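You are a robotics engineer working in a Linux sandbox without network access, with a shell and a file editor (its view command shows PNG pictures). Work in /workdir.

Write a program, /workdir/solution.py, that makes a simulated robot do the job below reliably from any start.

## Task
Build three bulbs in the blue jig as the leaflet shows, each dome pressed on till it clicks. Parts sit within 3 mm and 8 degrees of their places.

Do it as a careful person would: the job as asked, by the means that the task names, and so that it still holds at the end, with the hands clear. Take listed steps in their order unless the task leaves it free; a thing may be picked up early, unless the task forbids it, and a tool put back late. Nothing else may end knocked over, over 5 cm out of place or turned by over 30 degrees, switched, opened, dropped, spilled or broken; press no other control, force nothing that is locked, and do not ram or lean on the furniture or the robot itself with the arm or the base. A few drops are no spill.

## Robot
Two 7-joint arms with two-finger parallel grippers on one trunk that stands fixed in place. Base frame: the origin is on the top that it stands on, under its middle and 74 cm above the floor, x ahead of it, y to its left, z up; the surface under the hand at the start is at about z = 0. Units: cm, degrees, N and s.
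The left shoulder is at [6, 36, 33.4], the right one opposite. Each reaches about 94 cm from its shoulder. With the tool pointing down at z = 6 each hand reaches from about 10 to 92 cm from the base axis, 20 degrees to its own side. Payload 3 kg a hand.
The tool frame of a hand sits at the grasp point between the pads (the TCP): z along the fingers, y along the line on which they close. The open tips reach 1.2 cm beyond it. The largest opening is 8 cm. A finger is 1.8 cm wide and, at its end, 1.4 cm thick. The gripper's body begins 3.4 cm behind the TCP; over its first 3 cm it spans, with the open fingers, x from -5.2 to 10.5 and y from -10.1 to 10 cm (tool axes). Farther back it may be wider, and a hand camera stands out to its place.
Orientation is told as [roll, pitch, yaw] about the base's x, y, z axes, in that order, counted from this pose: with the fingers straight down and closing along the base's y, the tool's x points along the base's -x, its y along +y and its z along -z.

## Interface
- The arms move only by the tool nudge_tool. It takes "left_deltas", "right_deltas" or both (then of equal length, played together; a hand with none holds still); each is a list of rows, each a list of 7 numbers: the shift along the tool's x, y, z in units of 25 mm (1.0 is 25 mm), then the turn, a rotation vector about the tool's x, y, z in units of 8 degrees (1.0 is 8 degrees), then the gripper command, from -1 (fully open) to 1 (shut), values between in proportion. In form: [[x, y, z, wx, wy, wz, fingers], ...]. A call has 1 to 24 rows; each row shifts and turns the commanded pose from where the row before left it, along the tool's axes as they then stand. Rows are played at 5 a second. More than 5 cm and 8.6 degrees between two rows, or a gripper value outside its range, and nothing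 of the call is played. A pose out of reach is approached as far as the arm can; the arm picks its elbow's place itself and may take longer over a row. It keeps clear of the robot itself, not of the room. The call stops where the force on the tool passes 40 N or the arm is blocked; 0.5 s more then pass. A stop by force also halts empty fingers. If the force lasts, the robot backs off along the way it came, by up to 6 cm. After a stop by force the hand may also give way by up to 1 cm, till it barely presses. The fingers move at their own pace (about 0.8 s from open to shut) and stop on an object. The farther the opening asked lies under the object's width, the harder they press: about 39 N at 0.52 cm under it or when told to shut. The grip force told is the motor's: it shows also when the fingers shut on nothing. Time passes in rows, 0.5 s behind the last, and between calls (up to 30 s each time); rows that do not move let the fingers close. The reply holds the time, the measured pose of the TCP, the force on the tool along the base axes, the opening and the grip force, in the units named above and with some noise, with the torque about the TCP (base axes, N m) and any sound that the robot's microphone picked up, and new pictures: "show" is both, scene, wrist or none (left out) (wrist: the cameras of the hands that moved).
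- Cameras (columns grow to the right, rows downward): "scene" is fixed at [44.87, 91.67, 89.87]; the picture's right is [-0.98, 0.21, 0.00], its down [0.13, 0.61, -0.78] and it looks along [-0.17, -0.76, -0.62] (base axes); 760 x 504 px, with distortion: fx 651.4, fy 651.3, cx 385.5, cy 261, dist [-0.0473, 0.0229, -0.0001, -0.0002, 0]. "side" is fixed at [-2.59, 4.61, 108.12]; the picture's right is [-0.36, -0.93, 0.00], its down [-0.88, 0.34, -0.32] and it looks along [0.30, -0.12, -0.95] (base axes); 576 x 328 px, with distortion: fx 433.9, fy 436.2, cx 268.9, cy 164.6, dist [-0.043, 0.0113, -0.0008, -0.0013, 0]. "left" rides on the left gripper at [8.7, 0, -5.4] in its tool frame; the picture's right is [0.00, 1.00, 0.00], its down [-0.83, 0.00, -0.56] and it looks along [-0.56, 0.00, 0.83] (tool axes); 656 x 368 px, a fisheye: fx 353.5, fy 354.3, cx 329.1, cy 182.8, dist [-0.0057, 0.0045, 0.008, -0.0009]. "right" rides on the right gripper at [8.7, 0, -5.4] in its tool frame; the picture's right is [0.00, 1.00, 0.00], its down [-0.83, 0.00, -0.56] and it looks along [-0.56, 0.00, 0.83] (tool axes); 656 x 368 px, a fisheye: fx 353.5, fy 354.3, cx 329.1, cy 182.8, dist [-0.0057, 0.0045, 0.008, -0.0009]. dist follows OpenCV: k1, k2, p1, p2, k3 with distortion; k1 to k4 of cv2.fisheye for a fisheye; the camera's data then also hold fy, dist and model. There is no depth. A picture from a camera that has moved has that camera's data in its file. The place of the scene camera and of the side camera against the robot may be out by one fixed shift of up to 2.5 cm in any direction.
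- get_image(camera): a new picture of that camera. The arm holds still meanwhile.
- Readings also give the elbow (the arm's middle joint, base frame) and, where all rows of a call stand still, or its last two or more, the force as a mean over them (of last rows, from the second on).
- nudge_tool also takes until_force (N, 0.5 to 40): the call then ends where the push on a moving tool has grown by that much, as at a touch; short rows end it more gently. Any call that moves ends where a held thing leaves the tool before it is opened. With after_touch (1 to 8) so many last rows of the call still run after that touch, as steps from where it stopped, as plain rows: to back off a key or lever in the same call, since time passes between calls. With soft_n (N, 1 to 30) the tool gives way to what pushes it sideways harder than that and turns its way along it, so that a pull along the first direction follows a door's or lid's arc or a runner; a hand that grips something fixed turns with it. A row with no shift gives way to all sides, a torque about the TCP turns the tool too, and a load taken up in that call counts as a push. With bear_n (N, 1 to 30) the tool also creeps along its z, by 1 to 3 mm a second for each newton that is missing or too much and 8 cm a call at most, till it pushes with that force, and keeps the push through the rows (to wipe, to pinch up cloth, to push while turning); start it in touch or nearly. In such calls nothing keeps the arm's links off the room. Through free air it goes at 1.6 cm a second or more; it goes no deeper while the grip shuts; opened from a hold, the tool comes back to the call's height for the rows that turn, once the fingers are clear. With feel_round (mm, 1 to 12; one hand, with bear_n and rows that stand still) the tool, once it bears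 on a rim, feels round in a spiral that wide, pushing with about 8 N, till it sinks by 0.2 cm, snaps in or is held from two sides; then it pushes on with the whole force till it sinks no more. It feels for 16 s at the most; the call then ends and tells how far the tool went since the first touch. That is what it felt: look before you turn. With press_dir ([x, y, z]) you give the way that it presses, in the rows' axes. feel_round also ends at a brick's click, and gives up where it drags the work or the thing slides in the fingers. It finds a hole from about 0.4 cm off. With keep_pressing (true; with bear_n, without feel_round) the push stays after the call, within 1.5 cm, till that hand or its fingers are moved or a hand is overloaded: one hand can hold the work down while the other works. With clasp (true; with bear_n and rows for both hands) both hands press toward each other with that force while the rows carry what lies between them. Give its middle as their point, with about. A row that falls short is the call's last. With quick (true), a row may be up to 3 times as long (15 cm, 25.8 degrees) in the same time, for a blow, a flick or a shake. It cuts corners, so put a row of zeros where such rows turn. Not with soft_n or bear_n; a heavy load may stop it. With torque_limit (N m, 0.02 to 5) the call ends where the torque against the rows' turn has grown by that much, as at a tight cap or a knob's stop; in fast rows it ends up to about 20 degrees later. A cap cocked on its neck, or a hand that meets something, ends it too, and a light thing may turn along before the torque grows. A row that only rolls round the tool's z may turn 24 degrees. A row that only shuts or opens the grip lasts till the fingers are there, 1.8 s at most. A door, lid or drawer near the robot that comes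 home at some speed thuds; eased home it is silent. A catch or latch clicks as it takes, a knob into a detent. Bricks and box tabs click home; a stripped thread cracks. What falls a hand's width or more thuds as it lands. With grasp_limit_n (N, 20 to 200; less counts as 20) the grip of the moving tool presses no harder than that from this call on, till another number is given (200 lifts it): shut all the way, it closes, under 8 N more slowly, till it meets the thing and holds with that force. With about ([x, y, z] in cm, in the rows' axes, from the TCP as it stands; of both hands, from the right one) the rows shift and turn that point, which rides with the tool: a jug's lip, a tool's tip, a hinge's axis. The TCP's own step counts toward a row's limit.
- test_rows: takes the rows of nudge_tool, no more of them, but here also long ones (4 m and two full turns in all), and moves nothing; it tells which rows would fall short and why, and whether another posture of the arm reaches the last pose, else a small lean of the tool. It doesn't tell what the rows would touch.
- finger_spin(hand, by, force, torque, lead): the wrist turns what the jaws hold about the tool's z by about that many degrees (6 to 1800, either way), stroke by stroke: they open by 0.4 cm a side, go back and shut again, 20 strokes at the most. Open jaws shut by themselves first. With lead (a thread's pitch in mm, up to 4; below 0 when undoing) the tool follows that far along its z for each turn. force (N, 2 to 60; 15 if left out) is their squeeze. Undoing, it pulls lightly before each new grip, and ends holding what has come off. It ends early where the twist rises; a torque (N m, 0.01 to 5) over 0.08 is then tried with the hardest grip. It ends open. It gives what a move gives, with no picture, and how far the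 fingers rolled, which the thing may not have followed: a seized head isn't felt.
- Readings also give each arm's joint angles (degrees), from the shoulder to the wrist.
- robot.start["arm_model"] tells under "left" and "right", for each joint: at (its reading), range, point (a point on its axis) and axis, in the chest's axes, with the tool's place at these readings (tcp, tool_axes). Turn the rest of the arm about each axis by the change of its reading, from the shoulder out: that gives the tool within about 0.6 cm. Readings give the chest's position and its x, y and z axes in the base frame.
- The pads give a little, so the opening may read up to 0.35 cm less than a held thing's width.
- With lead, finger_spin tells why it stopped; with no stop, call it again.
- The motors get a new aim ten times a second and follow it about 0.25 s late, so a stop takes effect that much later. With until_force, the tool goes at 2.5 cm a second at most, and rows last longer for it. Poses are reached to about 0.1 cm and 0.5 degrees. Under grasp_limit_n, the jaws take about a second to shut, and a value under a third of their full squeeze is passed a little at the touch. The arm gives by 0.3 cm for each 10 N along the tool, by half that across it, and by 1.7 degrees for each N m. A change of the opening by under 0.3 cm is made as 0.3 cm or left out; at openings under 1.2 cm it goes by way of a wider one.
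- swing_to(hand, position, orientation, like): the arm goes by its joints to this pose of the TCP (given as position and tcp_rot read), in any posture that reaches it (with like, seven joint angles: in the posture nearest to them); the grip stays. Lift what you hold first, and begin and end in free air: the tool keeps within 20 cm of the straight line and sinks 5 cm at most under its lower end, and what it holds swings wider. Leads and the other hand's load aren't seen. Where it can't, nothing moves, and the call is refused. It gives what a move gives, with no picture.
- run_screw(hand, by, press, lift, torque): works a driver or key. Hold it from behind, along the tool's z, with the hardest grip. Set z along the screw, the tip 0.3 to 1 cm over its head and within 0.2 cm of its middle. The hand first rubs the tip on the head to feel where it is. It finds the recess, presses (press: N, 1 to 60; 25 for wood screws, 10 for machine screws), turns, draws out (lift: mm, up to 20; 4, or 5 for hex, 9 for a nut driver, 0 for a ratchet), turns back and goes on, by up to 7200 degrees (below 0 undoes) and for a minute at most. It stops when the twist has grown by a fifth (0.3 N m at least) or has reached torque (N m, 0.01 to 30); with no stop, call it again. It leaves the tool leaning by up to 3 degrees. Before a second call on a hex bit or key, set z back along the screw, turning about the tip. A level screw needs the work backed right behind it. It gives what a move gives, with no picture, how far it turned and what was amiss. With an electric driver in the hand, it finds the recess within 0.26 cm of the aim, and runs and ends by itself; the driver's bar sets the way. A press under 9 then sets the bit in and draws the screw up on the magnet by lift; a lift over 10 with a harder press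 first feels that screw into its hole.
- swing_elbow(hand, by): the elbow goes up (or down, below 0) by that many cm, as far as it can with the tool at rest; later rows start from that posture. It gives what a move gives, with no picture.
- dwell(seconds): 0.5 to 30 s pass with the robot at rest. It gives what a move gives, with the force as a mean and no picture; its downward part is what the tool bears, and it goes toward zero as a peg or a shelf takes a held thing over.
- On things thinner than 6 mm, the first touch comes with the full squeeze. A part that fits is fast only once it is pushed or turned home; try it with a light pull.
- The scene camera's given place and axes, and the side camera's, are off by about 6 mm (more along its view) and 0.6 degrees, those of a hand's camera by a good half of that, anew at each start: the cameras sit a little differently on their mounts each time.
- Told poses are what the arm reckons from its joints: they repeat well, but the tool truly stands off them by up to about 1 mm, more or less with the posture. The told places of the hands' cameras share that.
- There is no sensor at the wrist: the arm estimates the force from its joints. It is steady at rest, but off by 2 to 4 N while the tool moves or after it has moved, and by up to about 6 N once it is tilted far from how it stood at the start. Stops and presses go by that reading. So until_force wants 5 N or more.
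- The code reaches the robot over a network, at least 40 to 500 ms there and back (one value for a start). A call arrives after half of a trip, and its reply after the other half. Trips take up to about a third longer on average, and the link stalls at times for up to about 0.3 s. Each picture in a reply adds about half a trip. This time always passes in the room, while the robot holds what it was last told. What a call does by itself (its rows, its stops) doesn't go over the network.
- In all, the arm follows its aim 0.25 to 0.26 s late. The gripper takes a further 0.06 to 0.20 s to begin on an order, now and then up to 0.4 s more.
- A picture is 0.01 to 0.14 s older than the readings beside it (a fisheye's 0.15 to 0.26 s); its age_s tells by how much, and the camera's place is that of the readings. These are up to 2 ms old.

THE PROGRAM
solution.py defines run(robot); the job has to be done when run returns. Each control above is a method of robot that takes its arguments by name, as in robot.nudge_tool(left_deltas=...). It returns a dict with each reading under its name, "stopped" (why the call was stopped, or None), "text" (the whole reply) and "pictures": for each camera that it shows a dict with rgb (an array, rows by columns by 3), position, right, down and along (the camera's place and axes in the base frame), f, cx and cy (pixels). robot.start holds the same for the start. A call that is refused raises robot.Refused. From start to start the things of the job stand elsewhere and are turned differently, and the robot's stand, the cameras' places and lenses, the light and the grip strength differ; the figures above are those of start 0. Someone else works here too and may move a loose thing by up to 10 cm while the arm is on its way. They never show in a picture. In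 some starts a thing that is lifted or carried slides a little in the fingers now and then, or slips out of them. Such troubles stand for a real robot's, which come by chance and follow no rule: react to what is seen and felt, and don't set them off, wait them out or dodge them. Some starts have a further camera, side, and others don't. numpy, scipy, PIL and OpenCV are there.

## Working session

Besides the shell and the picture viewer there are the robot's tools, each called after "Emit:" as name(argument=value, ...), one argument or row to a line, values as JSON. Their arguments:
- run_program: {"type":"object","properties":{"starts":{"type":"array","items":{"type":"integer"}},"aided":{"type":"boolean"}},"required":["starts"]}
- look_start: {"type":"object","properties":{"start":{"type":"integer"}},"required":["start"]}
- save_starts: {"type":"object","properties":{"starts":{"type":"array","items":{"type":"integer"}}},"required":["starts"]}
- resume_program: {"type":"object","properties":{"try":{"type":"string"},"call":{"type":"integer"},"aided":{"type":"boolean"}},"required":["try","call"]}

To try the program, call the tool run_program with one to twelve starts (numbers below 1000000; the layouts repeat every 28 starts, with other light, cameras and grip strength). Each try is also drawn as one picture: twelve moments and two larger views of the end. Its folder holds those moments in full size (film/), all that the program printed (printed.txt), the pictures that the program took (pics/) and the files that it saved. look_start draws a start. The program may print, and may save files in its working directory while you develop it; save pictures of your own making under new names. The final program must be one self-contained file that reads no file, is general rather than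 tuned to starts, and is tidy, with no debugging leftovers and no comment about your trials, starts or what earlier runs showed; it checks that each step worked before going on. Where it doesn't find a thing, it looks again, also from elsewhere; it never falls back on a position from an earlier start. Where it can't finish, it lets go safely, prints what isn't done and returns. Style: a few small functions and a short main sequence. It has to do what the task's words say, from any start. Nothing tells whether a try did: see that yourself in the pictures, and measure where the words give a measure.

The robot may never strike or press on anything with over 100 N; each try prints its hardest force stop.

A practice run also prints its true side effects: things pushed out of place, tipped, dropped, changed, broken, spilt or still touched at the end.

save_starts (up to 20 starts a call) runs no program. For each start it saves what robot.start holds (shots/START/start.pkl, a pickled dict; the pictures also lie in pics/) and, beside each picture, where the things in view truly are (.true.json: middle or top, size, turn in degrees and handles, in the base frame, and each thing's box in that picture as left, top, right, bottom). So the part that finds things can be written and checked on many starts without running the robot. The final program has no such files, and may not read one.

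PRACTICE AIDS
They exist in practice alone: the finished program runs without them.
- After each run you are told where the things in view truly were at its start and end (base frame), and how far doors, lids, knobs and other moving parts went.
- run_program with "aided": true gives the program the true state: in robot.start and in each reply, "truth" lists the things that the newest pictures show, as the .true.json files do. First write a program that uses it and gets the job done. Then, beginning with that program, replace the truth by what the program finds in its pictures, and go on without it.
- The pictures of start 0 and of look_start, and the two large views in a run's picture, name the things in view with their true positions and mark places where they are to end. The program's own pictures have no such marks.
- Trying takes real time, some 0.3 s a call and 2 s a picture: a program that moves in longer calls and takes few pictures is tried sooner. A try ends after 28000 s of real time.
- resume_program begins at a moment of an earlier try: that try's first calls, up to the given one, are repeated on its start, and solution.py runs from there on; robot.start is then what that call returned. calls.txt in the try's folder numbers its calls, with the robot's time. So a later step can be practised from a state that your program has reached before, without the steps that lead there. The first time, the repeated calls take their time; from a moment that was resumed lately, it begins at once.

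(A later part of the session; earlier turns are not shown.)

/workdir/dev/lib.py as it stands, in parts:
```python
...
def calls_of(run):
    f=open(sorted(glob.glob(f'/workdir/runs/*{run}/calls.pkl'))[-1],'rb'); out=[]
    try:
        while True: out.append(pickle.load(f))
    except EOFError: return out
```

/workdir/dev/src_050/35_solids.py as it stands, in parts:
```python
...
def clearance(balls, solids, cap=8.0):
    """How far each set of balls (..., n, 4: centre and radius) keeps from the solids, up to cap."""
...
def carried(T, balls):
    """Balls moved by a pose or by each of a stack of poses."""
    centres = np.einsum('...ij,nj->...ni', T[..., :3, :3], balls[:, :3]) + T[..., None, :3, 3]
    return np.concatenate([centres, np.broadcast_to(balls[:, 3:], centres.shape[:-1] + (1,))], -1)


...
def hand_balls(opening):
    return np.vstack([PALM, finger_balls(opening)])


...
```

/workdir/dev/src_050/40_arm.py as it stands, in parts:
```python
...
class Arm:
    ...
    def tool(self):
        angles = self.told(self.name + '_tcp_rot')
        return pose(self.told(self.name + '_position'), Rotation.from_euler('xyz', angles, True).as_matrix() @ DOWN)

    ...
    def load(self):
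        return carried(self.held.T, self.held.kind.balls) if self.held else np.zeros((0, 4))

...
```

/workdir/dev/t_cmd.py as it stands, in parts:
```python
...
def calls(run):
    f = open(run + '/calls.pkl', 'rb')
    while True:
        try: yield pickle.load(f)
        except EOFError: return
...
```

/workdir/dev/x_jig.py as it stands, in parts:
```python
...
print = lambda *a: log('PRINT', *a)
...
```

Emit:
run_program(
  starts=[496,497,498,502,504,505,506,507],
  aided=true,
)

```text
start 496: the program ran to its end; ended at 1324 s after 555 calls; force stops 0; side effects: none; picture: runs/051_start496/film.png
truly, at the start (base frame, cm): bulb body middle [21.9, 19.0, 3.4], turned 178.0 degrees; bulb driver middle [37.8, 7.6, 1.5], turned 46.0 degrees; diode plate middle [30.0, -49.9, 0.7], turned 4.0 degrees; bulb body middle [39.4, -27.6, 3.4], turned -104.0 degrees; bulb driver middle [39.4, -5.6, 1.5], turned 89.0 degrees; diode plate middle [18.1, -28.7, 0.7], turned -106.0 degrees; bulb body middle [15.4, 5.7, 3.4], turned -112.0 degrees; bulb driver middle [24.4, 1.4, 2.1], turned -107.0 degrees; diode plate middle [26.6, -72.3, 0.7], turned -180.0 degrees; opal dome middle [14.6, -16.8, 2.1], turned -165.0 degrees; opal dome middle [44.5, -50.6, 2.1], turned 110.0 degrees; opal dome middle [3.5, -63.3, 2.1], turned 73.0 degrees; leaflet middle [60.4, -10.5, 13.3], turned -85.0 degrees; scrap tray middle [32.2, 36.0, 1.5], turned -90.0 degrees
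truly, at the end (base frame, cm): bulb body middle [29.2, -23.0, 4.6], turned 91.0 degrees; bulb driver middle [37.8, 7.6, 1.5], turned 46.0 degrees; diode plate middle [30.0, -49.9, 0.7], turned 4.0 degrees; bulb body middle [29.2, -14.2, 4.6], turned -90.0 degrees; bulb driver middle [39.4, -5.6, 1.5], turned 89.0 degrees; diode plate middle [11.2, -27.4, 0.7], turned -103.0 degrees; bulb body middle [25.9, -32.2, 3.8], turned -63.0 degrees; bulb driver middle [24.4, 1.4, 2.1], turned -107.0 degrees; diode plate middle [26.6, -72.3, 0.7], turned -180.0 degrees; opal dome middle [14.6, -16.8, 2.1], turned -165.0 degrees; opal dome middle [44.5, -50.6, 2.1], turned 110.0 degrees; opal dome middle [3.5, -63.3, 2.1], turned 73.0 degrees; leaflet middle [60.4, -10.5, 13.3], turned -85.0 degrees

start 497: the program ran to its end; ended at 1303 s after 643 calls; force stops 0; side effects: none; picture: runs/051_start497/film.png
truly, at the start (base frame, cm): bulb body middle [24.9, 28.9, 3.4], turned -130.0 degrees; bulb driver middle [29.8, 46.3, 2.1], turned 179.0 degrees; diode plate middle [38.8, 6.0, 0.7], turned -122.0 degrees; bulb body middle [39.2, 26.2, 3.4], turned 174.0 degrees; bulb driver middle [10.1, 47.3, 1.5], turned -151.0 degrees; diode plate middle [48.5, -3.2, 0.7], turned -53.0 degrees; bulb body middle [18.0, 17.5, 3.4], turned -79.0 degrees; bulb driver middle [9.2, 55.7, 1.5], turned -109.0 degrees; diode plate middle [12.3, -0.2, 0.7], turned 168.0 degrees; opal dome middle [21.1, 4.2, 2.1], turned -166.0 degrees; opal dome middle [31.9, -5.4, 2.1], turned 92.0 degrees; opal dome middle [50.0, -14.5, 2.1], turned 145.0 degrees; leaflet middle [57.0, 25.8, 13.3], turned -88.0 degrees
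truly, at the end (base frame, cm): bulb body middle [29.2, 8.2, 4.6], turned -90.0 degrees; bulb driver middle [29.8, 46.3, 2.1], turned 179.0 degrees; diode plate middle [29.2, 8.2, 7.8], turned -62.0 degrees; bulb body middle [29.2, 25.8, 4.6], turned -90.0 degrees; bulb driver middle [10.1, 47.3, 1.5], turned -151.0 degrees; diode plate middle [29.2, 17.0, 7.9], turned -47.0 degrees; bulb body middle [29.2, 17.0, 4.6], turned 92.0 degrees; bulb driver middle [9.2, 55.7, 1.5], turned -109.0 degrees; diode plate middle [29.2, 17.0, 6.6], turned 168.0 degrees; opal dome middle [14.1, 13.0, 2.1], turned -136.0 degrees; opal dome middle [32.3, -9.0, 2.1], turned 92.0 degrees; opal dome middle [50.0, -14.5, 2.1], turned 145.0 degrees; leaflet middle [57.0, 25.8, 13.3], turned -88.0 degrees

start 498: the program ran to its end; ended at 817 s after 503 calls; force stops 0; side effects: none; picture: runs/051_start498/film.png
truly, at the start (base frame, cm): bulb body middle [43.7, 21.2, 3.4], turned -109.0 degrees; bulb driver middle [26.0, 20.7, 2.1], turned 126.0 degrees; diode plate middle [40.0, -18.5, 0.7], turned -35.0 degrees; bulb body middle [23.2, -15.1, 3.4], turned 78.0 degrees; bulb driver middle [22.7, 1.0, 1.5], turned 155.0 degrees; diode plate middle [28.7, -31.9, 0.7], turned -180.0 degrees; bulb body middle [23.6, 13.6, 4.0], turned -172.0 degrees; bulb driver middle [29.5, 13.2, 2.1], turned -40.0 degrees; diode plate middle [19.0, -63.2, 0.7], turned 133.0 degrees; opal dome middle [43.5, -35.8, 2.1], turned -89.0 degrees; opal dome middle [3.9, -51.1, 2.1], turned 3.0 degrees; opal dome middle [35.9, -49.4, 2.1], turned -145.0 degrees; leaflet middle [61.0, -13.5, 13.3], turned -87.0 degrees
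truly, at the end (base frame, cm): bulb body middle [29.2, -13.0, 4.6], turned -91.0 degrees; bulb driver middle [26.0, 20.7, 2.1], turned 126.0 degrees; diode plate middle [29.1, -12.9, 7.8], turned 56.0 degrees; bulb body middle [29.2, -21.8, 4.6], turned 92.0 degrees; bulb driver middle [42.4, -1.1, 1.5], turned 135.0 degrees; diode plate middle [29.2, -4.2, 7.8], turned -157.0 degrees; bulb body middle [29.2, -4.2, 4.6], turned -92.0 degrees; bulb driver middle [29.5, 13.2, 2.1], turned -40.0 degrees; diode plate middle [29.3, -21.8, 7.8], turned -111.0 degrees; opal dome middle [43.5, -35.8, 2.1], turned -89.0 degrees; opal dome middle [3.9, -51.1, 2.1], turned 3.0 degrees; opal dome middle [35.9, -49.4, 2.1], turned -145.0 degrees

start 502: the program ran to its end; ended at 1304 s after 636 calls; force stops 1, the hardest at 40 N; side effects: none; picture: runs/051_start502/film.png
truly, at the start (base frame, cm): bulb body middle [25.2, 14.7, 4.0], turned -139.0 degrees; bulb driver middle [25.4, 36.5, 2.1], turned 29.0 degrees; diode plate middle [11.9, -21.7, 0.7], turned -49.0 degrees; bulb body middle [45.6, 35.5, 3.4], turned 104.0 degrees; bulb driver middle [31.2, 24.8, 2.1], turned -107.0 degrees; diode plate middle [47.9, -36.4, 0.7], turned 168.0 degrees; bulb body middle [14.9, 6.4, 3.4], turned -133.0 degrees; bulb driver middle [18.1, 29.1, 1.5], turned -149.0 degrees; diode plate middle [24.6, -35.2, 0.7], turned -79.0 degrees; opal dome middle [19.1, -10.4, 2.1], turned 85.0 degrees; opal dome middle [36.4, -1.7, 2.1], turned 129.0 degrees; opal dome middle [37.8, -16.7, 2.1], turned 58.0 degrees; leaflet middle [54.1, -8.2, 13.3], turned -92.0 degrees; scrap tray middle [32.2, 56.0, 1.5], turned -90.0 degrees
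truly, at the end (base frame, cm): bulb body middle [29.2, -3.0, 4.6], turned -91.0 degrees; bulb driver middle [25.4, 36.5, 2.1], turned 29.0 degrees; diode plate middle [29.2, -11.8, 7.8], turned -19.0 degrees; bulb body middle [29.2, -11.8, 4.6], turned -91.0 degrees; bulb driver middle [31.2, 24.8, 2.1], turned -107.0 degrees; diode plate middle [29.2, 5.7, 7.8], turned 170.0 degrees; bulb body middle [29.2, 5.8, 4.6], turned -90.0 degrees; bulb driver middle [18.1, 29.1, 1.5], turned -149.0 degrees; diode plate middle [29.3, -2.7, 7.1], turned -52.0 degrees; opal dome middle [46.3, 25.0, 2.1], turned 174.0 degrees; opal dome middle [36.4, -1.7, 2.1], turned 129.0 degrees; opal dome middle [37.8, -16.7, 2.1], turned 58.0 degrees; leaflet middle [54.1, -6.8, 13.3], turned -91.0 degrees

start 504: the program ran to its end; ended at 1305 s after 670 calls; force stops 1, the hardest at 40 N; side effects: none; picture: runs/051_start504/film.png
truly, at the start (base frame, cm): bulb body middle [48.7, 8.7, 3.4], turned -147.0 degrees; bulb driver middle [7.5, 7.7, 1.5], turned -10.0 degrees; diode plate middle [20.5, -26.7, 0.7], turned -174.0 degrees; bulb body middle [22.2, 26.7, 4.0], turned 54.0 degrees; bulb driver middle [29.5, 19.6, 2.1], turned 80.0 degrees; diode plate middle [19.6, -49.1, 0.7], turned -68.0 degrees; bulb body middle [19.4, -9.3, 3.4], turned -141.0 degrees; bulb driver middle [25.8, 13.8, 2.1], turned 21.0 degrees; diode plate middle [15.1, -62.6, 0.7], turned 139.0 degrees; opal dome middle [33.4, -32.1, 2.1], turned -107.0 degrees; opal dome middle [42.2, -12.7, 2.1], turned -163.0 degrees; opal dome middle [34.9, -53.4, 2.1], turned -72.0 degrees; leaflet middle [59.6, -18.6, 13.3], turned -92.0 degrees
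truly, at the end (base frame, cm): bulb body middle [29.2, -21.8, 4.6], turned -89.0 degrees; bulb driver middle [7.5, 7.7, 1.5], turned -10.0 degrees; diode plate middle [29.7, -13.6, 7.8], turned -98.0 degrees; bulb body middle [29.2, -4.2, 4.6], turned 90.0 degrees; bulb driver middle [29.5, 19.6, 2.1], turned 80.0 degrees; diode plate middle [29.2, -4.2, 7.8], turned -60.0 degrees; bulb body middle [29.2, -13.0, 4.6], turned -90.0 degrees; bulb driver middle [25.8, 13.8, 2.1], turned 21.0 degrees; diode plate middle [29.2, -21.8, 7.8], turned -131.0 degrees; opal dome middle [46.3, -63.1, 2.1], turned -107.0 degrees; opal dome middle [42.2, -12.7, 2.1], turned -163.0 degrees; opal dome middle [34.9, -53.4, 2.1], turned -72.0 degrees; frosted lens middle [29.2, 73.0, 11.2], turned -90.0 degrees; screw barrel middle [29.2, 73.0, 8.9], turned -90.0 degrees; spotlight body middle [29.2, 73.0, 4.4], turned -90.0 degrees

start 505: the program ran to its end; ended at 790 s after 435 calls; force stops 0; side effects: none; picture: runs/051_start505/film.png
truly, at the start (base frame, cm): bulb body middle [18.4, 4.2, 3.4], turned -85.0 degrees; bulb driver middle [46.6, -21.0, 1.5], turned 167.0 degrees; diode plate middle [40.2, -25.3, 0.7], turned -142.0 degrees; bulb body middle [42.6, 3.5, 3.4], turned -177.0 degrees; bulb driver middle [9.1, 14.7, 1.5], turned -56.0 degrees; diode plate middle [20.0, -54.0, 0.7], turned -141.0 degrees; bulb body middle [26.6, 21.5, 3.4], turned 66.0 degrees; bulb driver middle [28.0, 6.6, 2.1], turned 98.0 degrees; diode plate middle [19.1, -32.5, 0.7], turned -147.0 degrees; opal dome middle [15.4, -23.4, 2.1], turned 173.0 degrees; opal dome middle [41.5, -41.4, 2.1], turned -128.0 degrees; opal dome middle [30.9, -41.4,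 2.1], turned 59.0 degrees; leaflet middle [60.1, -16.6, 13.3], turned -86.0 degrees
truly, at the end (base frame, cm): bulb body middle [29.2, -14.2, 4.6], turned -90.0 degrees; bulb driver middle [46.6, -21.0, 1.5], turned 167.0 degrees; diode plate middle [29.2, -14.2, 7.8], turned -49.0 degrees; bulb body middle [29.2, -31.8, 4.6], turned -90.0 degrees; bulb driver middle [9.1, 14.7, 1.5], turned -56.0 degrees; diode plate middle [29.2, -31.8, 7.8], turned -85.0 degrees; bulb body middle [29.2, -23.0, 4.6], turned -90.0 degrees; bulb driver middle [28.0, 6.6, 2.1], turned 98.0 degrees; diode plate middle [29.2, -23.0, 7.8], turned -178.0 degrees; opal dome middle [13.2, -22.0, 2.1], turned 156.0 degrees; opal dome middle [41.5, -41.4, 2.1], turned -128.0 degrees; opal dome middle [30.9, -41.4, 2.1], turned 59.0 degrees

start 506: the program ran to its end; ended at 999 s after 605 calls; force stops 0; side effects: none; picture: runs/051_start506/film.png
truly, at the start (base frame, cm): bulb body middle [50.8, 42.7, 3.4], turned -103.0 degrees; bulb driver middle [32.4, 30.1, 2.1], turned 158.0 degrees; diode plate middle [43.4, 5.6, 0.7], turned 179.0 degrees; bulb body middle [50.4, 30.8, 3.4], turned -31.0 degrees; bulb driver middle [42.1, 38.6, 1.5], turned 39.0 degrees; diode plate middle [12.4, 1.2, 0.7], turned 20.0 degrees; bulb body middle [13.4, 24.8, 3.4], turned 113.0 degrees; bulb driver middle [41.7, 53.8, 1.5], turned 53.0 degrees; diode plate middle [2.4, -23.8, 0.7], turned 141.0 degrees; opal dome middle [38.9, -4.0, 2.1], turned -25.0 degrees; opal dome middle [21.4, -9.4, 2.1], turned 52.0 degrees; opal dome middle [28.6, -26.1, 2.1], turned -102.0 degrees; scrap tray middle [32.2, 66.0, 1.5], turned -90.0 degrees; leaflet middle [59.9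, 2.4, 13.3], turned -93.0 degrees
truly, at the end (base frame, cm): bulb body middle [29.2, 7.0, 4.6], turned -90.0 degrees; bulb driver middle [32.4, 30.1, 2.1], turned 158.0 degrees; diode plate middle [29.1, 7.0, 7.8], turned -151.0 degrees; bulb body middle [29.2, -1.8, 4.6], turned -89.0 degrees; bulb driver middle [42.1, 38.6, 1.5], turned 39.0 degrees; diode plate middle [29.2, 15.9, 7.8], turned -127.0 degrees; bulb body middle [29.2, 15.8, 4.6], turned 91.0 degrees; bulb driver middle [41.7, 53.8, 1.5], turned 53.0 degrees; diode plate middle [30.0, -1.4, 7.2], turned 21.0 degrees; opal dome middle [14.1, 12.9, 2.1], turned 35.0 degrees; opal dome middle [18.1, -15.1, 2.1], turned 23.0 degrees; opal dome middle [28.6, -26.1, 2.1], turned -102.0 degrees

start 507: the program ran to its end; ended at 1055 s after 511 calls; force stops 1, the hardest at 40 N; side effects: none; picture: runs/051_start507/film.png
truly, at the start (base frame, cm): bulb body middle [28.5, 25.9, 4.0], turned 14.0 degrees; bulb driver middle [26.9, 40.4, 1.5], turned 130.0 degrees; diode plate middle [23.2, 3.9, 0.7], turned -101.0 degrees; bulb body middle [12.9, 0.5, 3.4], turned 83.0 degrees; bulb driver middle [41.3, 7.8, 1.5], turned 111.0 degrees; diode plate middle [14.8, -10.5, 0.7], turned -103.0 degrees; bulb body middle [46.4, 23.8, 3.4], turned -1.0 degrees; bulb driver middle [40.5, 33.7, 1.5], turned -28.0 degrees; diode plate middle [44.9, -17.3, 0.7], turned 164.0 degrees; opal dome middle [27.0, -22.8, 2.1], turned 172.0 degrees; opal dome middle [23.9, -49.5, 2.1], turned -53.0 degrees; opal dome middle [17.4, -23.4, 2.1], turned 172.0 degrees; leaflet middle [62.2, -12.6, 13.3], turned -90.0 degrees; scrap tray middle [32.2, 56.0, 1.5], turned -90.0 degrees
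truly, at the end (base frame, cm): bulb body middle [29.2, 5.8, 4.6], turned 89.0 degrees; bulb driver middle [26.9, 40.4, 1.5], turned 130.0 degrees; diode plate middle [29.2, -2.9, 7.8], turned -44.0 degrees; bulb body middle [29.2, -3.0, 4.6], turned 89.0 degrees; bulb driver middle [12.2, 12.9, 1.5], turned -90.0 degrees; diode plate middle [28.1, -6.6, 2.1], turned 116.0 degrees; bulb body middle [29.2, -11.8, 4.6], turned -92.0 degrees; bulb driver middle [40.5, 33.7, 1.5], turned -28.0 degrees; diode plate middle [29.2, -11.7, 7.8], turned 166.0 degrees; opal dome middle [27.0, -22.8, 2.1], turned 172.0 degrees; opal dome middle [23.9, -49.5, 2.1], turned -53.0 degrees; opal dome middle [17.4, -23.4, 2.1], turned 172.0 degrees
```

```bash
cd /workdir; for s in 496 497 498 502 504 505 506 507; do echo "== $s"; grep "NOTE drop\|STUCK\|NOTE done\|Not fini\|  pick .*\(tilt[1-9]\| [2-8]\.[0-9]* *\] yaw\)\|  drag\|limit" runs/051_start$s/log.txt | sed 's/  */ /g; s/cost.*sock/s/; s/goal.*//; s/STUCK//; s/<plan//' | cut -d' ' -f2,4- | cut -c1-100 | awk '{k=$0; sub(/^[0-9]+ /,"",k); if(k==p){n++} else {if(n)printf " (x%d)",n+1; printf "\n%s",$0; n=0}; p=k}' | head -19; echo; done
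```

```text
== 496

76  the fingers have missed the plate
81  the plate is gone
127 NOTE drop body [ 29.9 -30.9 6. ] [0.61 0.94 1.21]
156 NOTE drop body [ 26.9 -21. 5.9] [-2.28 1.85 1.16]
197  the body is gone
== 497

73 NOTE drop body [31.1 18.1 5. ] [2.02 1.13 0.27]
119  the body can't be made out
122 pick  right <body [34.66 18.22 0.83] yaw40 tilt71.4 m0.77 d23> sNone 
167 pick  left <body [39.46 26.13 0.86] yaw37 tilt71.6 m0.82 d23> sNone 
190 pick  left <body [44.1 56.73 0.84] yaw65 tilt71.8 m0.77 d23> sNone 
223 NOTE drop body [31.8 24.8 5.6] [ 2.72 -1.1 0.92]
235 pick  left <body [40.12 18.93 0.82] yaw176 tilt72.1 m0.75 d23> sNone 
255 pick  left <body [17.97 -8.73 0.84] yaw-63 tilt71.7 m0.79 d23> sNone 
318 NOTE drop plate [28.4 8. 10.3] [-0.76 -0.16 0.46]
332  something is in the way to the plate
351 NOTE drop plate [29.7 17.2 10.3] [0.6 0.31 0.42]
365  something is in the way to the plate
507 pick  right <plate [28.9 8.19 7.55] yaw-0 tilt23.0 m0.40 d21> sNone 
== 498

98 NOTE drop body [ 30.3 -13.1 5.3] [1.02 0.01 0.53]
122 NOTE drop body [30.9 -4.4 5.5] [ 1.5 -0.16 0.72]
132  the body is gone
139 pick  right <body [ 18.43 -10.49 6.8 ] yaw150 tilt180.0 m1.00 d16> sNone 
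160 pick  left <body [34.93 -4.84 0.81] yaw-6 tilt71.5 m0.83 d23> sNone 
183 pick  left <body [14.78 -8.23 0.8 ] yaw-99 tilt71.9 m0.74 d23> sNone 
228 pick  left <body [52.66 17.32 0.84] yaw157 tilt72.2 m0.71 d23> sNone 
274 pick  right <body [ 41.34 -63.04 0.77] yaw-1 tilt71.9 m0.77 d23> sNone 
364 NOTE drop plate [ 31.1 -21.6 10.3] [2.02 0.18 0.38]
380  the fingers have missed the plate
435 NOTE drop plate [ 29.4 -22.1 10.8] [ 0.3 -0.31 0.96]
450  the plate doesn't sit right
490 NOTE done
== 502

127 NOTE drop body [ 28.7 -10.2 4.8] [-0.52 1.53 0.07]
159 pick  left <body [24.18 -8.96 0.8 ] yaw135 tilt72.0 m0.79 d23> sNone 
191 NOTE drop body [ 29.8 -13.8 6.3] [ 0.59 -1.98 1.44]
201 pick  right <body [ 30.41 -19.27 0.88] yaw-84 tilt73.0 m0.79 d23> sNone 
207 ! ght ha e on the tool passed its limit at 40 N ( [ 54.3 -33.82 20.81] w 7.76 
207  the right arm was stopped on its way
210 pick  left <body [ 30.42 -19.13 0.92] yaw-85 tilt73.2 m0.70 d23> sNone 
298 NOTE drop plate [28.9 -3.5 10.9] [-0.27 -0.51 1. ]
312  something is in the way to the plate
464  the driver can't be made out
== 504

78 NOTE drop body [31.1 -4.3 6.2] [1.75 0. 1.38]
99 NOTE drop body [ 29.4 -11.4 4.8] [0.19 1.62 0.02]
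147 pick  right <body [33.37 -2.46 0.77] yaw25 tilt71.7 m0.79 d23> sNone 
250 pick  left <body [ 25.01 -13.59 0.79] yaw-105 tilt72.3 m0.81 d23> sNone 
259  something is in the way to the body
263 pick  right <body [ 24.82 -13.65 0.77] yaw-105 tilt71.8 m0.76 d23> sNone 
274 ! row 7 the force on the tool passed its limit [ 23.41 -19.53 4.37] w 6.56 
274  something is in the way to the body
279 pick  left <body [ 25. -13.6 0.76] yaw-105 tilt72.1 m0.74 d23> sNone 
288  something is in the way to the body
292 pick  right <body [ 24.84 -13.63 0.79] yaw-104 tilt71.7 m0.75 d23> sNone 
303  something is in the way to the body
308 drag <stroke left <body [ 25.03 -13.6 0.83] yaw-105 tilt72.3 m0.83 d22> T[ 28. -18.2 4.35][ -0. 
322 pick  left <body [ 23.31 -14.07 0.72] yaw-143 tilt71.8 m0.84 d23> sNone 
365  the plate is gone
380 NOTE drop plate [30.1 -3.7 10.3] [0.9 0.46 0.46]
394  something is in the way to the plate
401 pick  left <plate [30.53 -3.67 8. ] yaw-90 tilt0.0 m0.40 d21> s1 

== 505

122  the body can't be made out
140 NOTE drop body [ 28.3 -24.9 6.2] [-0.95 -1.85 1.4 ]
150 pick  right <body [45.97 11.71 0.77] yaw-113 tilt71.9 m0.78 d23> sNone 
172 pick  right <body [47.92 19.43 0.7 ] yaw-114 tilt71.9 m0.75 d23> sNone 
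208 NOTE drop body [ 29.9 -25.9 4.9] [ 0.69 -2.91 0.17]
219 pick  left <body [ 22.85 -22.23 0.82] yaw-148 tilt72.2 m0.81 d23> sNone 
251  the body can't be made out
254 pick  right <body [ 36.66 -26.55 0.94] yaw-9 tilt73.3 m0.74 d23> sNone 
303 pick  left <body [46.22 10.4 0.79] yaw91 tilt72.0 m0.77 d23> sNone 
428 NOTE done
== 506

144 NOTE drop body [27.2 15.6 5. ] [-1.8 -0.06 0.2 ]
155 pick  right <body [22.97 15.24 0.81] yaw179 tilt72.2 m0.79 d23> sNone 
186 NOTE drop body [28.1 14.7 5.6] [-0.9 -1. 0.8]
196 pick  right <body [23.97 12.91 0.76] yaw-142 tilt72.2 m0.78 d23> sNone 
274  the fingers have missed the plate
278  the plate is gone
391 NOTE drop plate [28.7 -2.1 11.3] [-0.53 -0.13 1.35]
405  something is in the way to the plate
603 PRINT Not finished, as no plate can be brought into the jig: socket 1 lacks its dome; socket 2 l
== 507

96 NOTE drop body [31.1 -1.9 5.1] [1.84 1.13 0.19]
106 pick  left <driver [44.6 1.33 0.45] yaw94 tilt90.0 m0.91 d21> sNone 
125 pick  right <driver [43.5 12.41 0.45] yaw32 tilt90.0 m0.90 d20> sNone 
161 NOTE drop body [29.9 7.2 5.4] [0.69 1.52 0.64]
171 pick  right <body [29.94 7.2 3.07] yaw-89 tilt1.2 m0.99 d21> s0 
204  the left hand didn't get to its place
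212 pick  left <body [46.68 24.56 0.85] yaw88 tilt72.0 m0.79 d23> sNone 
276 drag <stroke left <body [36.42 -8.91 0.92] yaw105 tilt72.1 m0.76 d23> T[30.58 -4.33 4.46][ 0. 0.
283 ! row 3 the force on the tool passed its limit a [31.03 -4.35 4.45] w 0.0 
287 pick  left <body [36.7 -8.99 0.59] yaw100 tilt72.0 m0.85 d23> sNone 
293  something is in the way to the body
297 pick  left <body [36.71 -9. 0.91] yaw100 tilt72.4 m0.74 d23> sNone 
303  something is in the way to the body
307 pick  right <body [36.67 -8.98 0.9 ] yaw100 tilt72.3 m0.76 d23> sNone 
316  something is in the way to the body
320 pick  right <body [36.71 -9.12 0.89] yaw100 tilt72.0 m0.75 d23> sNone 
327  something is in the way to the body
332 drag <stroke right <body [36.69 -9.12 0.9 ] yaw100 tilt71.9 m0.74 d23> T[31.3 -4.44 4.45][ 0. 0.
```

```bash
cd /workdir && f() { awk -v a=$2 -v b=$3 '$1>=a && $1<=b' runs/051_start$1/log.txt | grep -v " pic \|PRINT\|recover\|search\|REFUSED\|inspect" | sed 's/  */ /g' | cut -c1-175; }; f 505 140 200; echo; f 498 158 280 | grep -v "REFIT\|SEAT\|check\|pocket"; echo; f 502 200 208; awk '$1>=201 && $1<=208' runs/051_start502/trace.txt | cut -c1-200
```

```text
 140 264.1 NOTE drop body [ 28.3 -24.9 6.2] [-0.95 -1.85 1.4 ]
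 150 285.4 pick <plan right <body [45.97 11.71 0.77] yaw-113 tilt71.9 m0.78 d23> cost15.9 sockNone goal[47.91 19.39 0.77] g[ 129. 0. -125.]>
 157 307.6 REFIT body True moved [-0.18 0.08 -0.05] err [-0.11 -0.02 -0.24] tilt 72.2/72 yaw -113/166.0
 161 316.7 set_down <plan right <body [45.79 11.78 0.72] yaw-113 tilt72.2 m0.78 d23> cost15.9 sockNone goal[47.91 19.39 0.77] g[ 129. 0. -125.]>
 164 319.5 HELD body m0.63 w2.10 prior err [-0.05 -0.01 0.24] err [-0.05 -0.01 0.24] tilt 71.6/72 yaw -113/170.0
 167 326.1 ! row 8 F by as muc [47.38 18.03 1.47] w 2.1 foot 0.73
 172 335.1 pick <plan right <body [47.92 19.43 0.7 ] yaw-114 tilt71.9 m0.75 d23> cost7.6 sockNone goal[46.15 14.98 0. ] g[-76. 0. 163.]>
 176 343.9 REFIT body True moved [0.03 0.06 0.16] err [-0.09 -0. -0.12] tilt 72.5/72 yaw -113/169.0
 180 352.1 set_down <plan right <body [47.95 19.49 0.86] yaw-113 tilt72.5 m0.75 d23> cost7.6 sockNone goal[46.15 14.98 0. ] g[-76. 0. 163.]>
 184 357.2 HELD body m0.87 w5.66 prior err [ 0.09 -0.06 0.05] err [0.01 0.1 0.05] tilt 2.3/1 yaw -60/-116.0
 187 361.5 ! row 7 F by as muc [46.36 14.88 6.51] w 5.66 foot -0.00
 193 370.1 pocket_turn = -56.00 
 193 370.1 pick <plan left <body [46.11 15.26 -0.13] yaw-116 tilt0.0 m0.85 d21> cost1.7 sock1 goal[ 29.15 -23.02 1.2 ] g[ 0. 0. 45.]>

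 160 306.7 pick <plan left <body [34.93 -4.84 0.81] yaw-6 tilt71.5 m0.83 d23> cost13.0 sockNone goal[14.84 -8.32 0.81] g[ -0. -72. -0.]>
 171 333.7 set_down <plan left <body [34.86 -4.66 0.88] yaw-6 tilt71.8 m0.83 d23> cost13.0 sockNone goal[14.84 -8.32 0.81] g[ -0. -72. -0.]>
 175 338.1 HELD body m0.33 w2.59 prior err [-0.01 0.07 0.07] err [-0.01 0.07 0.07] tilt 71.4/72 yaw -96/-6.0
 178 344.2 ! row 7 F by as much [14.64 -9.82 1.49] w 2.59 foot 0.86
 183 351.9 pick <plan left <body [14.78 -8.23 0.8 ] yaw-99 tilt71.9 m0.74 d23> cost6.5 sockNone goal[ 14.25 -13.03 0. ] g[-106. 0. 146.]>
 191 369.9 set_down <plan left <body [14.73 -8.16 0.94] yaw-98 tilt72.7 m0.74 d23> cost6.5 sockNone goal[ 14.25 -13.03 0. ] g[-106. 0. 146.]>
 194 377.6 HELD body m0.90 w5.64 prior err [-0.09 -0.01 0.09] err [-0.04 0.14 -0.11] tilt 2.6/0 yaw 180/-81.0
 197 382.6 ! row 7 F by as much [ 14.26 -13.2 6.27] w 5.64 foot 0.03
 205 391.3 pick <plan left <body [ 13.95 -13.08 -0.08] yaw100 tilt0.0 m0.95 d26> cost0.7 sock0 goal[29.34 -4.23 1.2 ] g[ -0. -0. -150.]>
 215 404.9 insert <plan left <body [ 13.95 -13.09 -0.07] yaw100 tilt0.0 m0.95 d26> cost0.7 sock0 goal[29.34 -4.23 1.2 ] g[ -0. -0. -150.]>
 217 405.9 HELD body m0.85 w5.67 prior err [ 0.14 -0.01 0.12] err [0.18 0.08 0.01] tilt 1.0/0 yaw 90/-92.0
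 220 410.7 ! row 11 F by as muc [29.2 -4.23 7.09] w 5.67 foot 1.25
 228 420.2 pick <plan left <body [52.66 17.32 0.84] yaw157 tilt72.2 m0.71 d23> cost7.2 sockNone goal[46.25 16.97 0. ] g[-90. 0. 156.]>
 236 435.3 set_down <plan left <body [52.67 17.25 0.88] yaw156 tilt72.1 m0.71 d23> cost7.2 sockNone goal[46.25 16.97 0. ] g[-90. 0. 156.]>
 240 440.0 HELD body m0.88 w5.64 prior err [0.16 0.01 0.04] err [-0.03 0.16 -0.14] tilt 0.9/0 yaw -150/-55.0
 243 444.3 ! row 7 F by as much [46.11 16.67 6.58] w 5.64 foot 0.02
 248 450.2 pick <plan left <body [46.16 16.83 -0.08] yaw126 tilt0.0 m0.96 d21> cost0.8 sock1 goal[ 29.25 -13.03 1.2 ] g[ -0. -0. -165.]>
 258 465.1 insert <plan left <body [46.18 16.82 -0.06] yaw126 tilt0.0 m0.96 d21> cost0.8 sock1 goal[ 29.25 -13.03 1.2 ] g[ -0. -0. -165.]>
 260 466.1 HELD body m0.85 w5.70 prior err [0.07 0.08 0.09] err [ 0.14 0.1 -0.03] tilt 1.1/0 yaw 90/-91.0
 263 470.9 ! row 11 F by as muc [ 29.18 -13.02 7.07] w 5.7 foot 1.27
 274 489.7 pick <plan right <body [ 41.34 -63.04 0.77] yaw-1 tilt71.9 m0.77 d23> cost10.3 sockNone goal[ 46.25 -63.03 0. ] g[ -0. -33. 0.]>

 201 401.3 pick <plan right <body [ 30.41 -19.27 0.88] yaw-84 tilt73.0 m0.79 d23> cost14.2 sockNone goal[ 46.19 -49.02 0. ] g[-76. 0. 163.]>
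 207 421.4 ! ght ha e on the tool passed its limit at 40 N ( [ 54.3 -33.82 20.81] w 7.76 
 207 421.4 STUCK the right arm was stopped on its way
 201  401.3 inspect l get_i  T[ 34.16 -26.57  14.26][ 11.4  32.9 -36.3] w0.00 F [-1. -1.  0.]   
 202  406.7 pick r nudge n1 g7.80 grasp=25 T[ 15.89 -92.13  54.37][-14.  -16.6 -79.1] w7.80 F [-0.  0.  0.]   
 203  409.5 pick l swing off1 T[42.19 -6.5  28.31][ 11.5  32.6 -36.2] w0.00 F [-2.  1. -1.] [ 46.  26.   2.  87.   5. 100.  10.]  
 204  412.2 pick l swing off0 T[48.15 36.03 46.31][ 0.1  0.1 19.9] w0.00 F [0. 0. 0.] [  0. -25.  -0. 125.  -0.  80.  20.]  
 205  415.6 pick l swing off4 T[15.86 92.1  54.41][ 13.8 -16.9  78.9] w0.00 F [-2.  0.  1.] [-76. -10.  -4. 105.  -0.  65.   0.]  
 206  419.1 pick r swing off0 T[ 48.16 -35.96  46.28][ -0.2   0.  -19.8] w7.80 F [-1. -0. -0.] [ -0. -25.   0. 125.  -0.  80.  20.]  
 207  421.4 pick r swing off118 T[ 54.3  -33.82  20.81][-16.8   1.8  12.2] w7.76 F [-2. -1.  3.] [ -7.   1.  14. 137. -24.  46.  12.] stopped (right han 
 208  425.8 inspect r swing off10 T[ 34.57 -22.24  14.01][-7.8 33.6 24.8] w7.80 F [-1. -2.  1.] [  3.   2.  23. 147.  -1.  65.   1.]  
```

```bash
cd /workdir && cat > dev/t_502.py <<'EOF'
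__name__='x'
exec(open('/workdir/dev/t_plan.py').read())
C=calls_of('051_start502'); c,a,r=C[206]; q0=np.array(C[205][2]['right_joint angles']); q1=np.array(a['like']); qs=np.array(r['right_joint angles']); print(a); print(q0,qs, r['stopped'])
arms,b,d=load(502); R=arms[1]
for s in np.linspace(0,1,11):
    q=q0+s*(q1-q0); T=R.chain.tool(q)[0]; print(round(s,1),q.round(),T[:3,3].round(),clearance(carried(T,hand_balls(7.8)),b.fixed).round(1))
T=R.chain.tool(qs)[0]; print('stop',T[:3,3],clearance(carried(T,hand_balls(7.8)),b.fixed),(qs-q0)/(q1-q0))
print(b.screens[0].round(1))
EOF
python3 dev/t_502.py; sed -n '/    def swing/,/    def park/p' src/40_arm.py
```

```text
{'hand': 'right', 'position': [34.983157211631266, -27.85482796383723, 17.330873822784497], 'orientation': [-10.929713943251713, -13.904857109953882, 94.09442647732683], 'like': [-18.13126096324572, -4.849709350713639, 13.805025632161845, 153.71697069618992, -141.844565774059, -27.0, 49.279429019302945]}
[ -0.1 -25.    0.2 125.   -0.1  80.   19.9] [ -6.9   1.1  13.6 137.3 -23.8  46.2  11.7] stopped (right hand): the force on the tool passed its limit at 40 N (the readings are from after the stop); the commanded pose is now the measured one
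0.0 [ -0. -25.   0. 125.  -0.  80.  20.] [ 48. -36.  46.] 8.0
0.1 [ -2. -23.   2. 128. -14.  69.  23.] [ 51. -40.  45.] 8.0
0.2 [ -4. -21.   3. 131. -28.  59.  26.] [ 55. -43.  44.] 8.0
0.3 [ -6. -19.   4. 134. -43.  48.  29.] [ 57. -43.  43.] 8.0
0.4 [ -7. -17.   6. 136. -57.  37.  32.] [ 59. -42.  41.] 8.0
0.5 [ -9. -15.   7. 139. -71.  26.  35.] [ 60. -39.  38.] 8.0
0.6 [-11. -13.   8. 142. -85.  16.  38.] [ 59. -36.  34.] 5.1
0.7 [-13. -11.  10. 145. -99.   5.  40.] [ 56. -32.  29.] 5.3
0.8 [ -15.   -9.   11.  148. -113.   -6.   43.] [ 51. -29.  24.] 5.4
0.9 [ -16.   -7.   12.  151. -128.  -16.   46.] [ 43. -28.  20.] 7.9
1.0 [ -18.   -5.   14.  154. -142.  -27.   49.] [ 35. -28.  17.] 8.0
stop [ 54.28 -33.87  20.78] 1.3662138990238515 [ 0.38  1.3   0.98  0.43  0.17  0.32 -0.28]
[[ 44.6  14.    0.2]
 [ 64.   13.5  26.9]
 [ 43.5 -30.    0.2]
 [ 62.9 -30.5  26.9]
 [ 67.1  13.4   0. ]
 [ 65.9 -30.5   0. ]]
    def swing(self, q, T, depth=0):
        """A swing that is refused is made in two halves, as the robot won't turn its wrist over at once with a load."""
        angles = Rotation.from_matrix(T[:3, :3] @ DOWN).as_euler('xyz', True)
        start = self.joints
        try:
            reply = self.call('swing_to', hand=self.name, position=T[:3, 3].tolist(), orientation=angles.tolist(),
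                              like=q.tolist())
        except Refusal:
            middle = (q + start) / 2
            if depth > 4 or np.abs(q - middle).max() < 6:
                raise
            self.swing(middle, self.chain.tool(middle)[0], depth + 1)
            return self.swing(q, T, depth + 1)
        self.trail.append(start)
        arrived = not reply['stopped'] and gap(self.tool, T)[0] < 0.5
        self.sent = T if arrived else self.tool
        if not arrived or self.held and not self.holds:
            raise Stuck(f"the {self.name} arm was stopped on its way")

    def travel(self, q, solids, T=None):
        """Swings to the posture q, which has the tool at T.

        Where a swing is refused or ends in another posture than planned, it finds a new way from there."""
        for _ in range(8):
            *way, _ = self.route(q, solids)
            try:
                for posture in way:
                    self.swing(posture, self.chain.tool(posture)[0])
                    if np.abs(self.joints - posture).max() > 7:
                        break
                else:
                    posture = q
                    return self.swing(q, self.chain.tool(q)[0] if T is None else T)
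            except Refusal:
                if np.abs(self.joints - q).max() < 15:
                    break
            self.refused.append(np.r_[self.joints, posture])
        self.failed.append(q)
        raise Stuck(f'the {self.name} arm finds no way')

    @property
    def parked(self):
```

```bash
cd /workdir && cat > dev/t_dur.py <<'EOF'
exec(open('/workdir/dev/lib.py').read())
R=[]
for f in sorted(glob.glob('/workdir/runs/0[345][0-9]_start*/calls.pkl')):
    C=[]; h=open(f,'rb')
    try:
        while True: C.append(pickle.load(h))
    except Exception: pass
    rows=[]
    for (c0,a0,r0),(c,a,r) in zip(C,C[1:]):
        if c=='swing_to' and c0=='swing_to' and a0['hand']==a['hand'] or c=='swing_to' and r.get('stopped'):
            n=a['hand']; q0=np.array(r0[n+'_joint angles']); q1=np.array(r[n+'_joint angles'])
            rows.append((r['clock']-r0['clock'],q0,np.array(a['like']),q1,np.array(r0[n+'_position']),np.array(a['position']),f[14:26],r.get('stopped'),r[n+'_width'],n))
    R+=rows
pickle.dump(R,open('/workdir/dev/swings.pkl','wb'))
print(len(R))
for r in R:
    if r[7] and 'held' not in r[7]: print(r[6],round(r[0],1),r[1].round(),r[2].round(),((r[3]-r[1])/(r[2]-r[1])).round(2),r[7][20:60])
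ok=[r for r in R if not r[7]]
D=np.array([np.abs(r[3]-r[1]) for r in ok]); t=np.array([r[0] for r in ok]); P=np.array([np.linalg.norm(r[4]-r[5]) for r in ok])
m=D.max(1)
for lo in range(0,300,30):
    k=(m>=lo)&(m<lo+30)
    if k.sum(): print(lo,k.sum(),np.percentile(t[k],[1,10,50,90,99,100]))
EOF
python3 dev/t_dur.py
```

```text
9865
032_start197 1.7 [ 24.  25.   4. 111.  -1. 103.   1.] [-60.  25.   3. 110.  -1. 103.   1.] [0.25 0.18 0.94 0.66 0.61 0.61 0.25] : the arm was blocked; the commanded pos
032_start204 2.0 [ 55.  22. -36.  77.  29. 131. -25.] [ 79.  80. -95. 159.  54. 104. -53.] [0.36 0.36 0.38 0.38 0.36 0.4  0.37] : the force on the tool passed its limit
051_start502 2.3 [ -0. -25.   0. 125.  -0.  80.  20.] [ -18.   -5.   14.  154. -142.  -27.   49.] [ 0.38  1.3   0.98  0.43  0.17  0.32 -0.28] : the force on the tool passed its limit
0 1974 [0.9 1.  1.4 1.8 2.5 4.4]
30 3956 [ 1.6  1.8  2.1  2.7  3.3 32.4]
60 2706 [ 2.3  2.6  3.   3.7  4.  31.7]
90 535 [ 2.93  3.1   3.5   4.1   5.06 34.3 ]
120 275 [ 3.6  3.8  4.2  4.7  7.4 29.9]
150 360 [4.36 4.5  4.7  5.4  7.44 8.3 ]
180 36 [5.   5.1  5.3  6.15 6.73 6.8 ]
210 8 [ 6.2   6.2   6.5  15.84 33.98 36.  ]
240 1 [6.7 6.7 6.7 6.7 6.7 6.7]
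270 2 [7.1  7.12 7.2  7.28 7.3  7.3 ]
```

```bash
cd /workdir && cat > dev/t_dur2.py <<'EOF'
exec(open('/workdir/dev/lib.py').read())
R=[r for r in pickle.load(open('/workdir/dev/swings.pkl','rb')) if not r[7]]
m=np.array([np.abs(r[3]-r[1]).max() for r in R]); t=np.array([r[0] for r in R]); runs=np.array([r[6]+r[9][:0] for r in R])
k=t<8; A=np.polyfit(m[k],t[k],1); e=t-np.polyval(A,m); print(A)
for u in set(runs): e[runs==u]-=np.median(e[runs==u])
off=np.array([np.abs(r[3]-r[2]).max() for r in R])
out=[i for i in np.argsort(-e) if 0.9<e[i]<6]
print(len(out),'of',len(R),'; crossing q6:',sum(r[1][5]*r[3][5]<0 for r in R))
for i in out[:32]:
    r=R[i]; print(r[6][4:],r[9][0],'e%.1f'%e[i],r[1].round().astype(int),r[3].round().astype(int),'off%.0f'%off[i],'w%.0f'%r[8])
EOF
python3 dev/t_dur2.py | sed 's/  */ /g'; sed -n '/    def route/,/    def swing/p' src/40_arm.py; sed -n '/^def swing_ok/,/^$/p;/    def way_clear/,/^$/p' src/40_arm.py; grep -n "    def " src/40_arm.py
```

```text
[0.02 1.14]
176 of 9853 ; crossing q6: 1139
start227 l e5.7 [-29 -19 -18 117 111 40 10] [-56 -16 46 138 68 54 -92] off5 w3
start253 r e3.3 [-12 -7 3 123 100 -15 -36] [ 21 -12 46 141 120 -25 -84] off3 w8
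start370 r e3.3 [-28 12 89 152 154 -28 -43] [ 44 14 -15 130 -1 -26 10] off3 w1
start314 r e3.1 [-30 13 90 152 153 -28 -40] [ 41 12 -11 130 -2 -25 13] off7 w1
start202 r e3.0 [-30 13 90 152 153 -28 -42] [ 43 12 -13 130 -2 -26 13] off5 w1
start486 l e2.9 [ 57 -25 -6 161 -29 36 -106] [123 -74 -82 128 3 33 -28] off2 w5
start314 r e2.8 [ 41 12 -11 130 -2 -25 13] [ 95 13 -100 157 -152 -28 59] off6 w1
start202 r e2.8 [ 42 12 -12 130 -2 -26 13] [-30 14 91 152 150 -28 -39] off4 w1
start202 r e2.8 [ 43 12 -13 130 -2 -26 13] [ 94 14 -99 157 -151 -28 59] off7 w1
start370 r e2.6 [ 44 14 -15 130 -1 -26 10] [ 94 15 -100 158 -148 -29 52] off5 w1
start184 l e2.6 [-161 24 -160 140 -28 153 -2] [-151 -43 -26 102 -31 169 81] off120 w8
start502 r e2.5 [ -7 1 14 137 -24 46 12] [ 3 2 23 147 -1 65 1] off10 w8
start349 r e2.3 [ -2 46 60 87 -86 4 50] [ 13 17 28 103 -102 -5 -6] off2 w5
start184 r e2.2 [-102 -95 -3 140 27 171 -136] [-100 -89 -3 133 32 171 -129] off6 w8
start291 r e1.7 [-109 15 16 132 -135 -2 -96] [-126 41 45 108 -110 25 -50] off4 w1
start202 r e1.6 [ 50 -2 -37 152 -133 -16 15] [ 2 -18 -20 152 -116 -10 -40] off2 w1
start227 l e1.6 [-101 33 96 124 24 69 46] [-143 -19 95 109 34 128 102] off2 w1
start347 r e1.5 [-111 16 18 131 -133 -2 -97] [-126 41 45 108 -109 25 -50] off4 w1
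start375 r e1.5 [-111 16 19 131 -134 -2 -96] [-126 41 46 108 -110 25 -50] off4 w1
start183 r e1.5 [-20 -19 -48 167 -30 29 50] [-133 34 118 124 -22 40 11] off3 w1
start505 r e1.5 [-42 -25 -2 125 -1 80 21] [ 35 44 -62 145 1 -1 75] off2 w6
start173 r e1.5 [-23 -31 37 133 109 -14 -82] [-21 -34 58 119 127 -22 -65] off7 w8
start291 r e1.5 [ -97 -9 -7 156 -159 -27 -147] [-109 15 16 132 -135 -2 -96] off2 w1
start233 l e1.5 [-17 11 26 149 19 -6 16] [ 83 -9 -56 158 85 5 -68] off1 w5
start344 r e1.4 [-81 14 48 120 80 0 -47] [-80 11 57 130 99 -5 -48] off3 w1
start269 l e1.4 [ 50 -2 -53 142 -158 -27 93] [ 52 2 -50 140 -147 -13 82] off4 w6
start269 l e1.4 [ 66 1 -69 141 -158 -27 92] [ 64 3 -63 140 -145 -13 78] off1 w6
start495 r e1.3 [ 32 5 -51 110 24 88 -28] [ 74 62 -101 159 58 82 -38] off2 w1
start364 r e1.3 [ -2 -10 25 140 158 -27 -188] [ 3 -7 24 142 136 -19 -158] off4 w1
start194 r e1.3 [-84 -39 114 65 -77 116 80] [ 86 42 -51 60 -98 120 79] off171 w3
start351 r e1.2 [-10 -38 0 150 0 68 -10] [-80 4 8 112 0 98 0] off13 w8
start386 r e1.2 [-118 13 61 143 157 -27 -129] [-88 -2 58 134 117 -14 -90] off15 w1
    def route(self, goal, solids):
        """Postures that lead to the goal by clear swings."""
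        ends = np.array([self.joints, goal])
        for extra in (3, 0):
            setting = solids, self.chain.tool(ends)[:, :3, 3], extra
            way = self.short_way(ends, setting) or min(
                filter(None, (self.winding_way(ends, setting) for _ in range(3))), key=len, default=None)
            if way:
                return way
        self.failed.append(goal)
        raise Stuck('there is no clear way')

    def swing(self, q, T, depth=0):
29:    def __init__(self, robot, reading, name):
48:    def told(self, key):
52:    def tool(self):
57:    def joints(self):
61:    def width(self):
65:    def holds(self):
68:    def heard(self, sound):
71:    def call(self, control, **arguments):
80:    def nudge(self, steps, **options):
85:    def move(self, T, stride=1.5, within=0.25, **options):
101:    def grip(self, opening, force=25):
106:    def look(self):
112:    def hide_robot(self, view):
121:    def load(self):
124:    def balls(self, q):
128:    def leeway(self, q, hand, solids, other):
137:    def posture(self, poses, hand, solids, least=0):
156:    def room(self, q, solids, ends, extra):
169:    def can_swing(self, a, b, *setting):
184:    def waypoints(self, ends):
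194:    def short_way(self, ends, setting):
216:    def grow(self, tree, target, setting):
226:    def winding_way(self, ends, setting):
237:    def straightened(self, way, setting):
244:    def route(self, goal, solids):
256:    def swing(self, q, T, depth=0):
275:    def travel(self, q, solids, T=None):
297:    def parked(self):
300:    def park(self, solids):
304:    def viewpoint(self, point, distance, solids, dislike):
323:    def sees(self, q, T, point):
```

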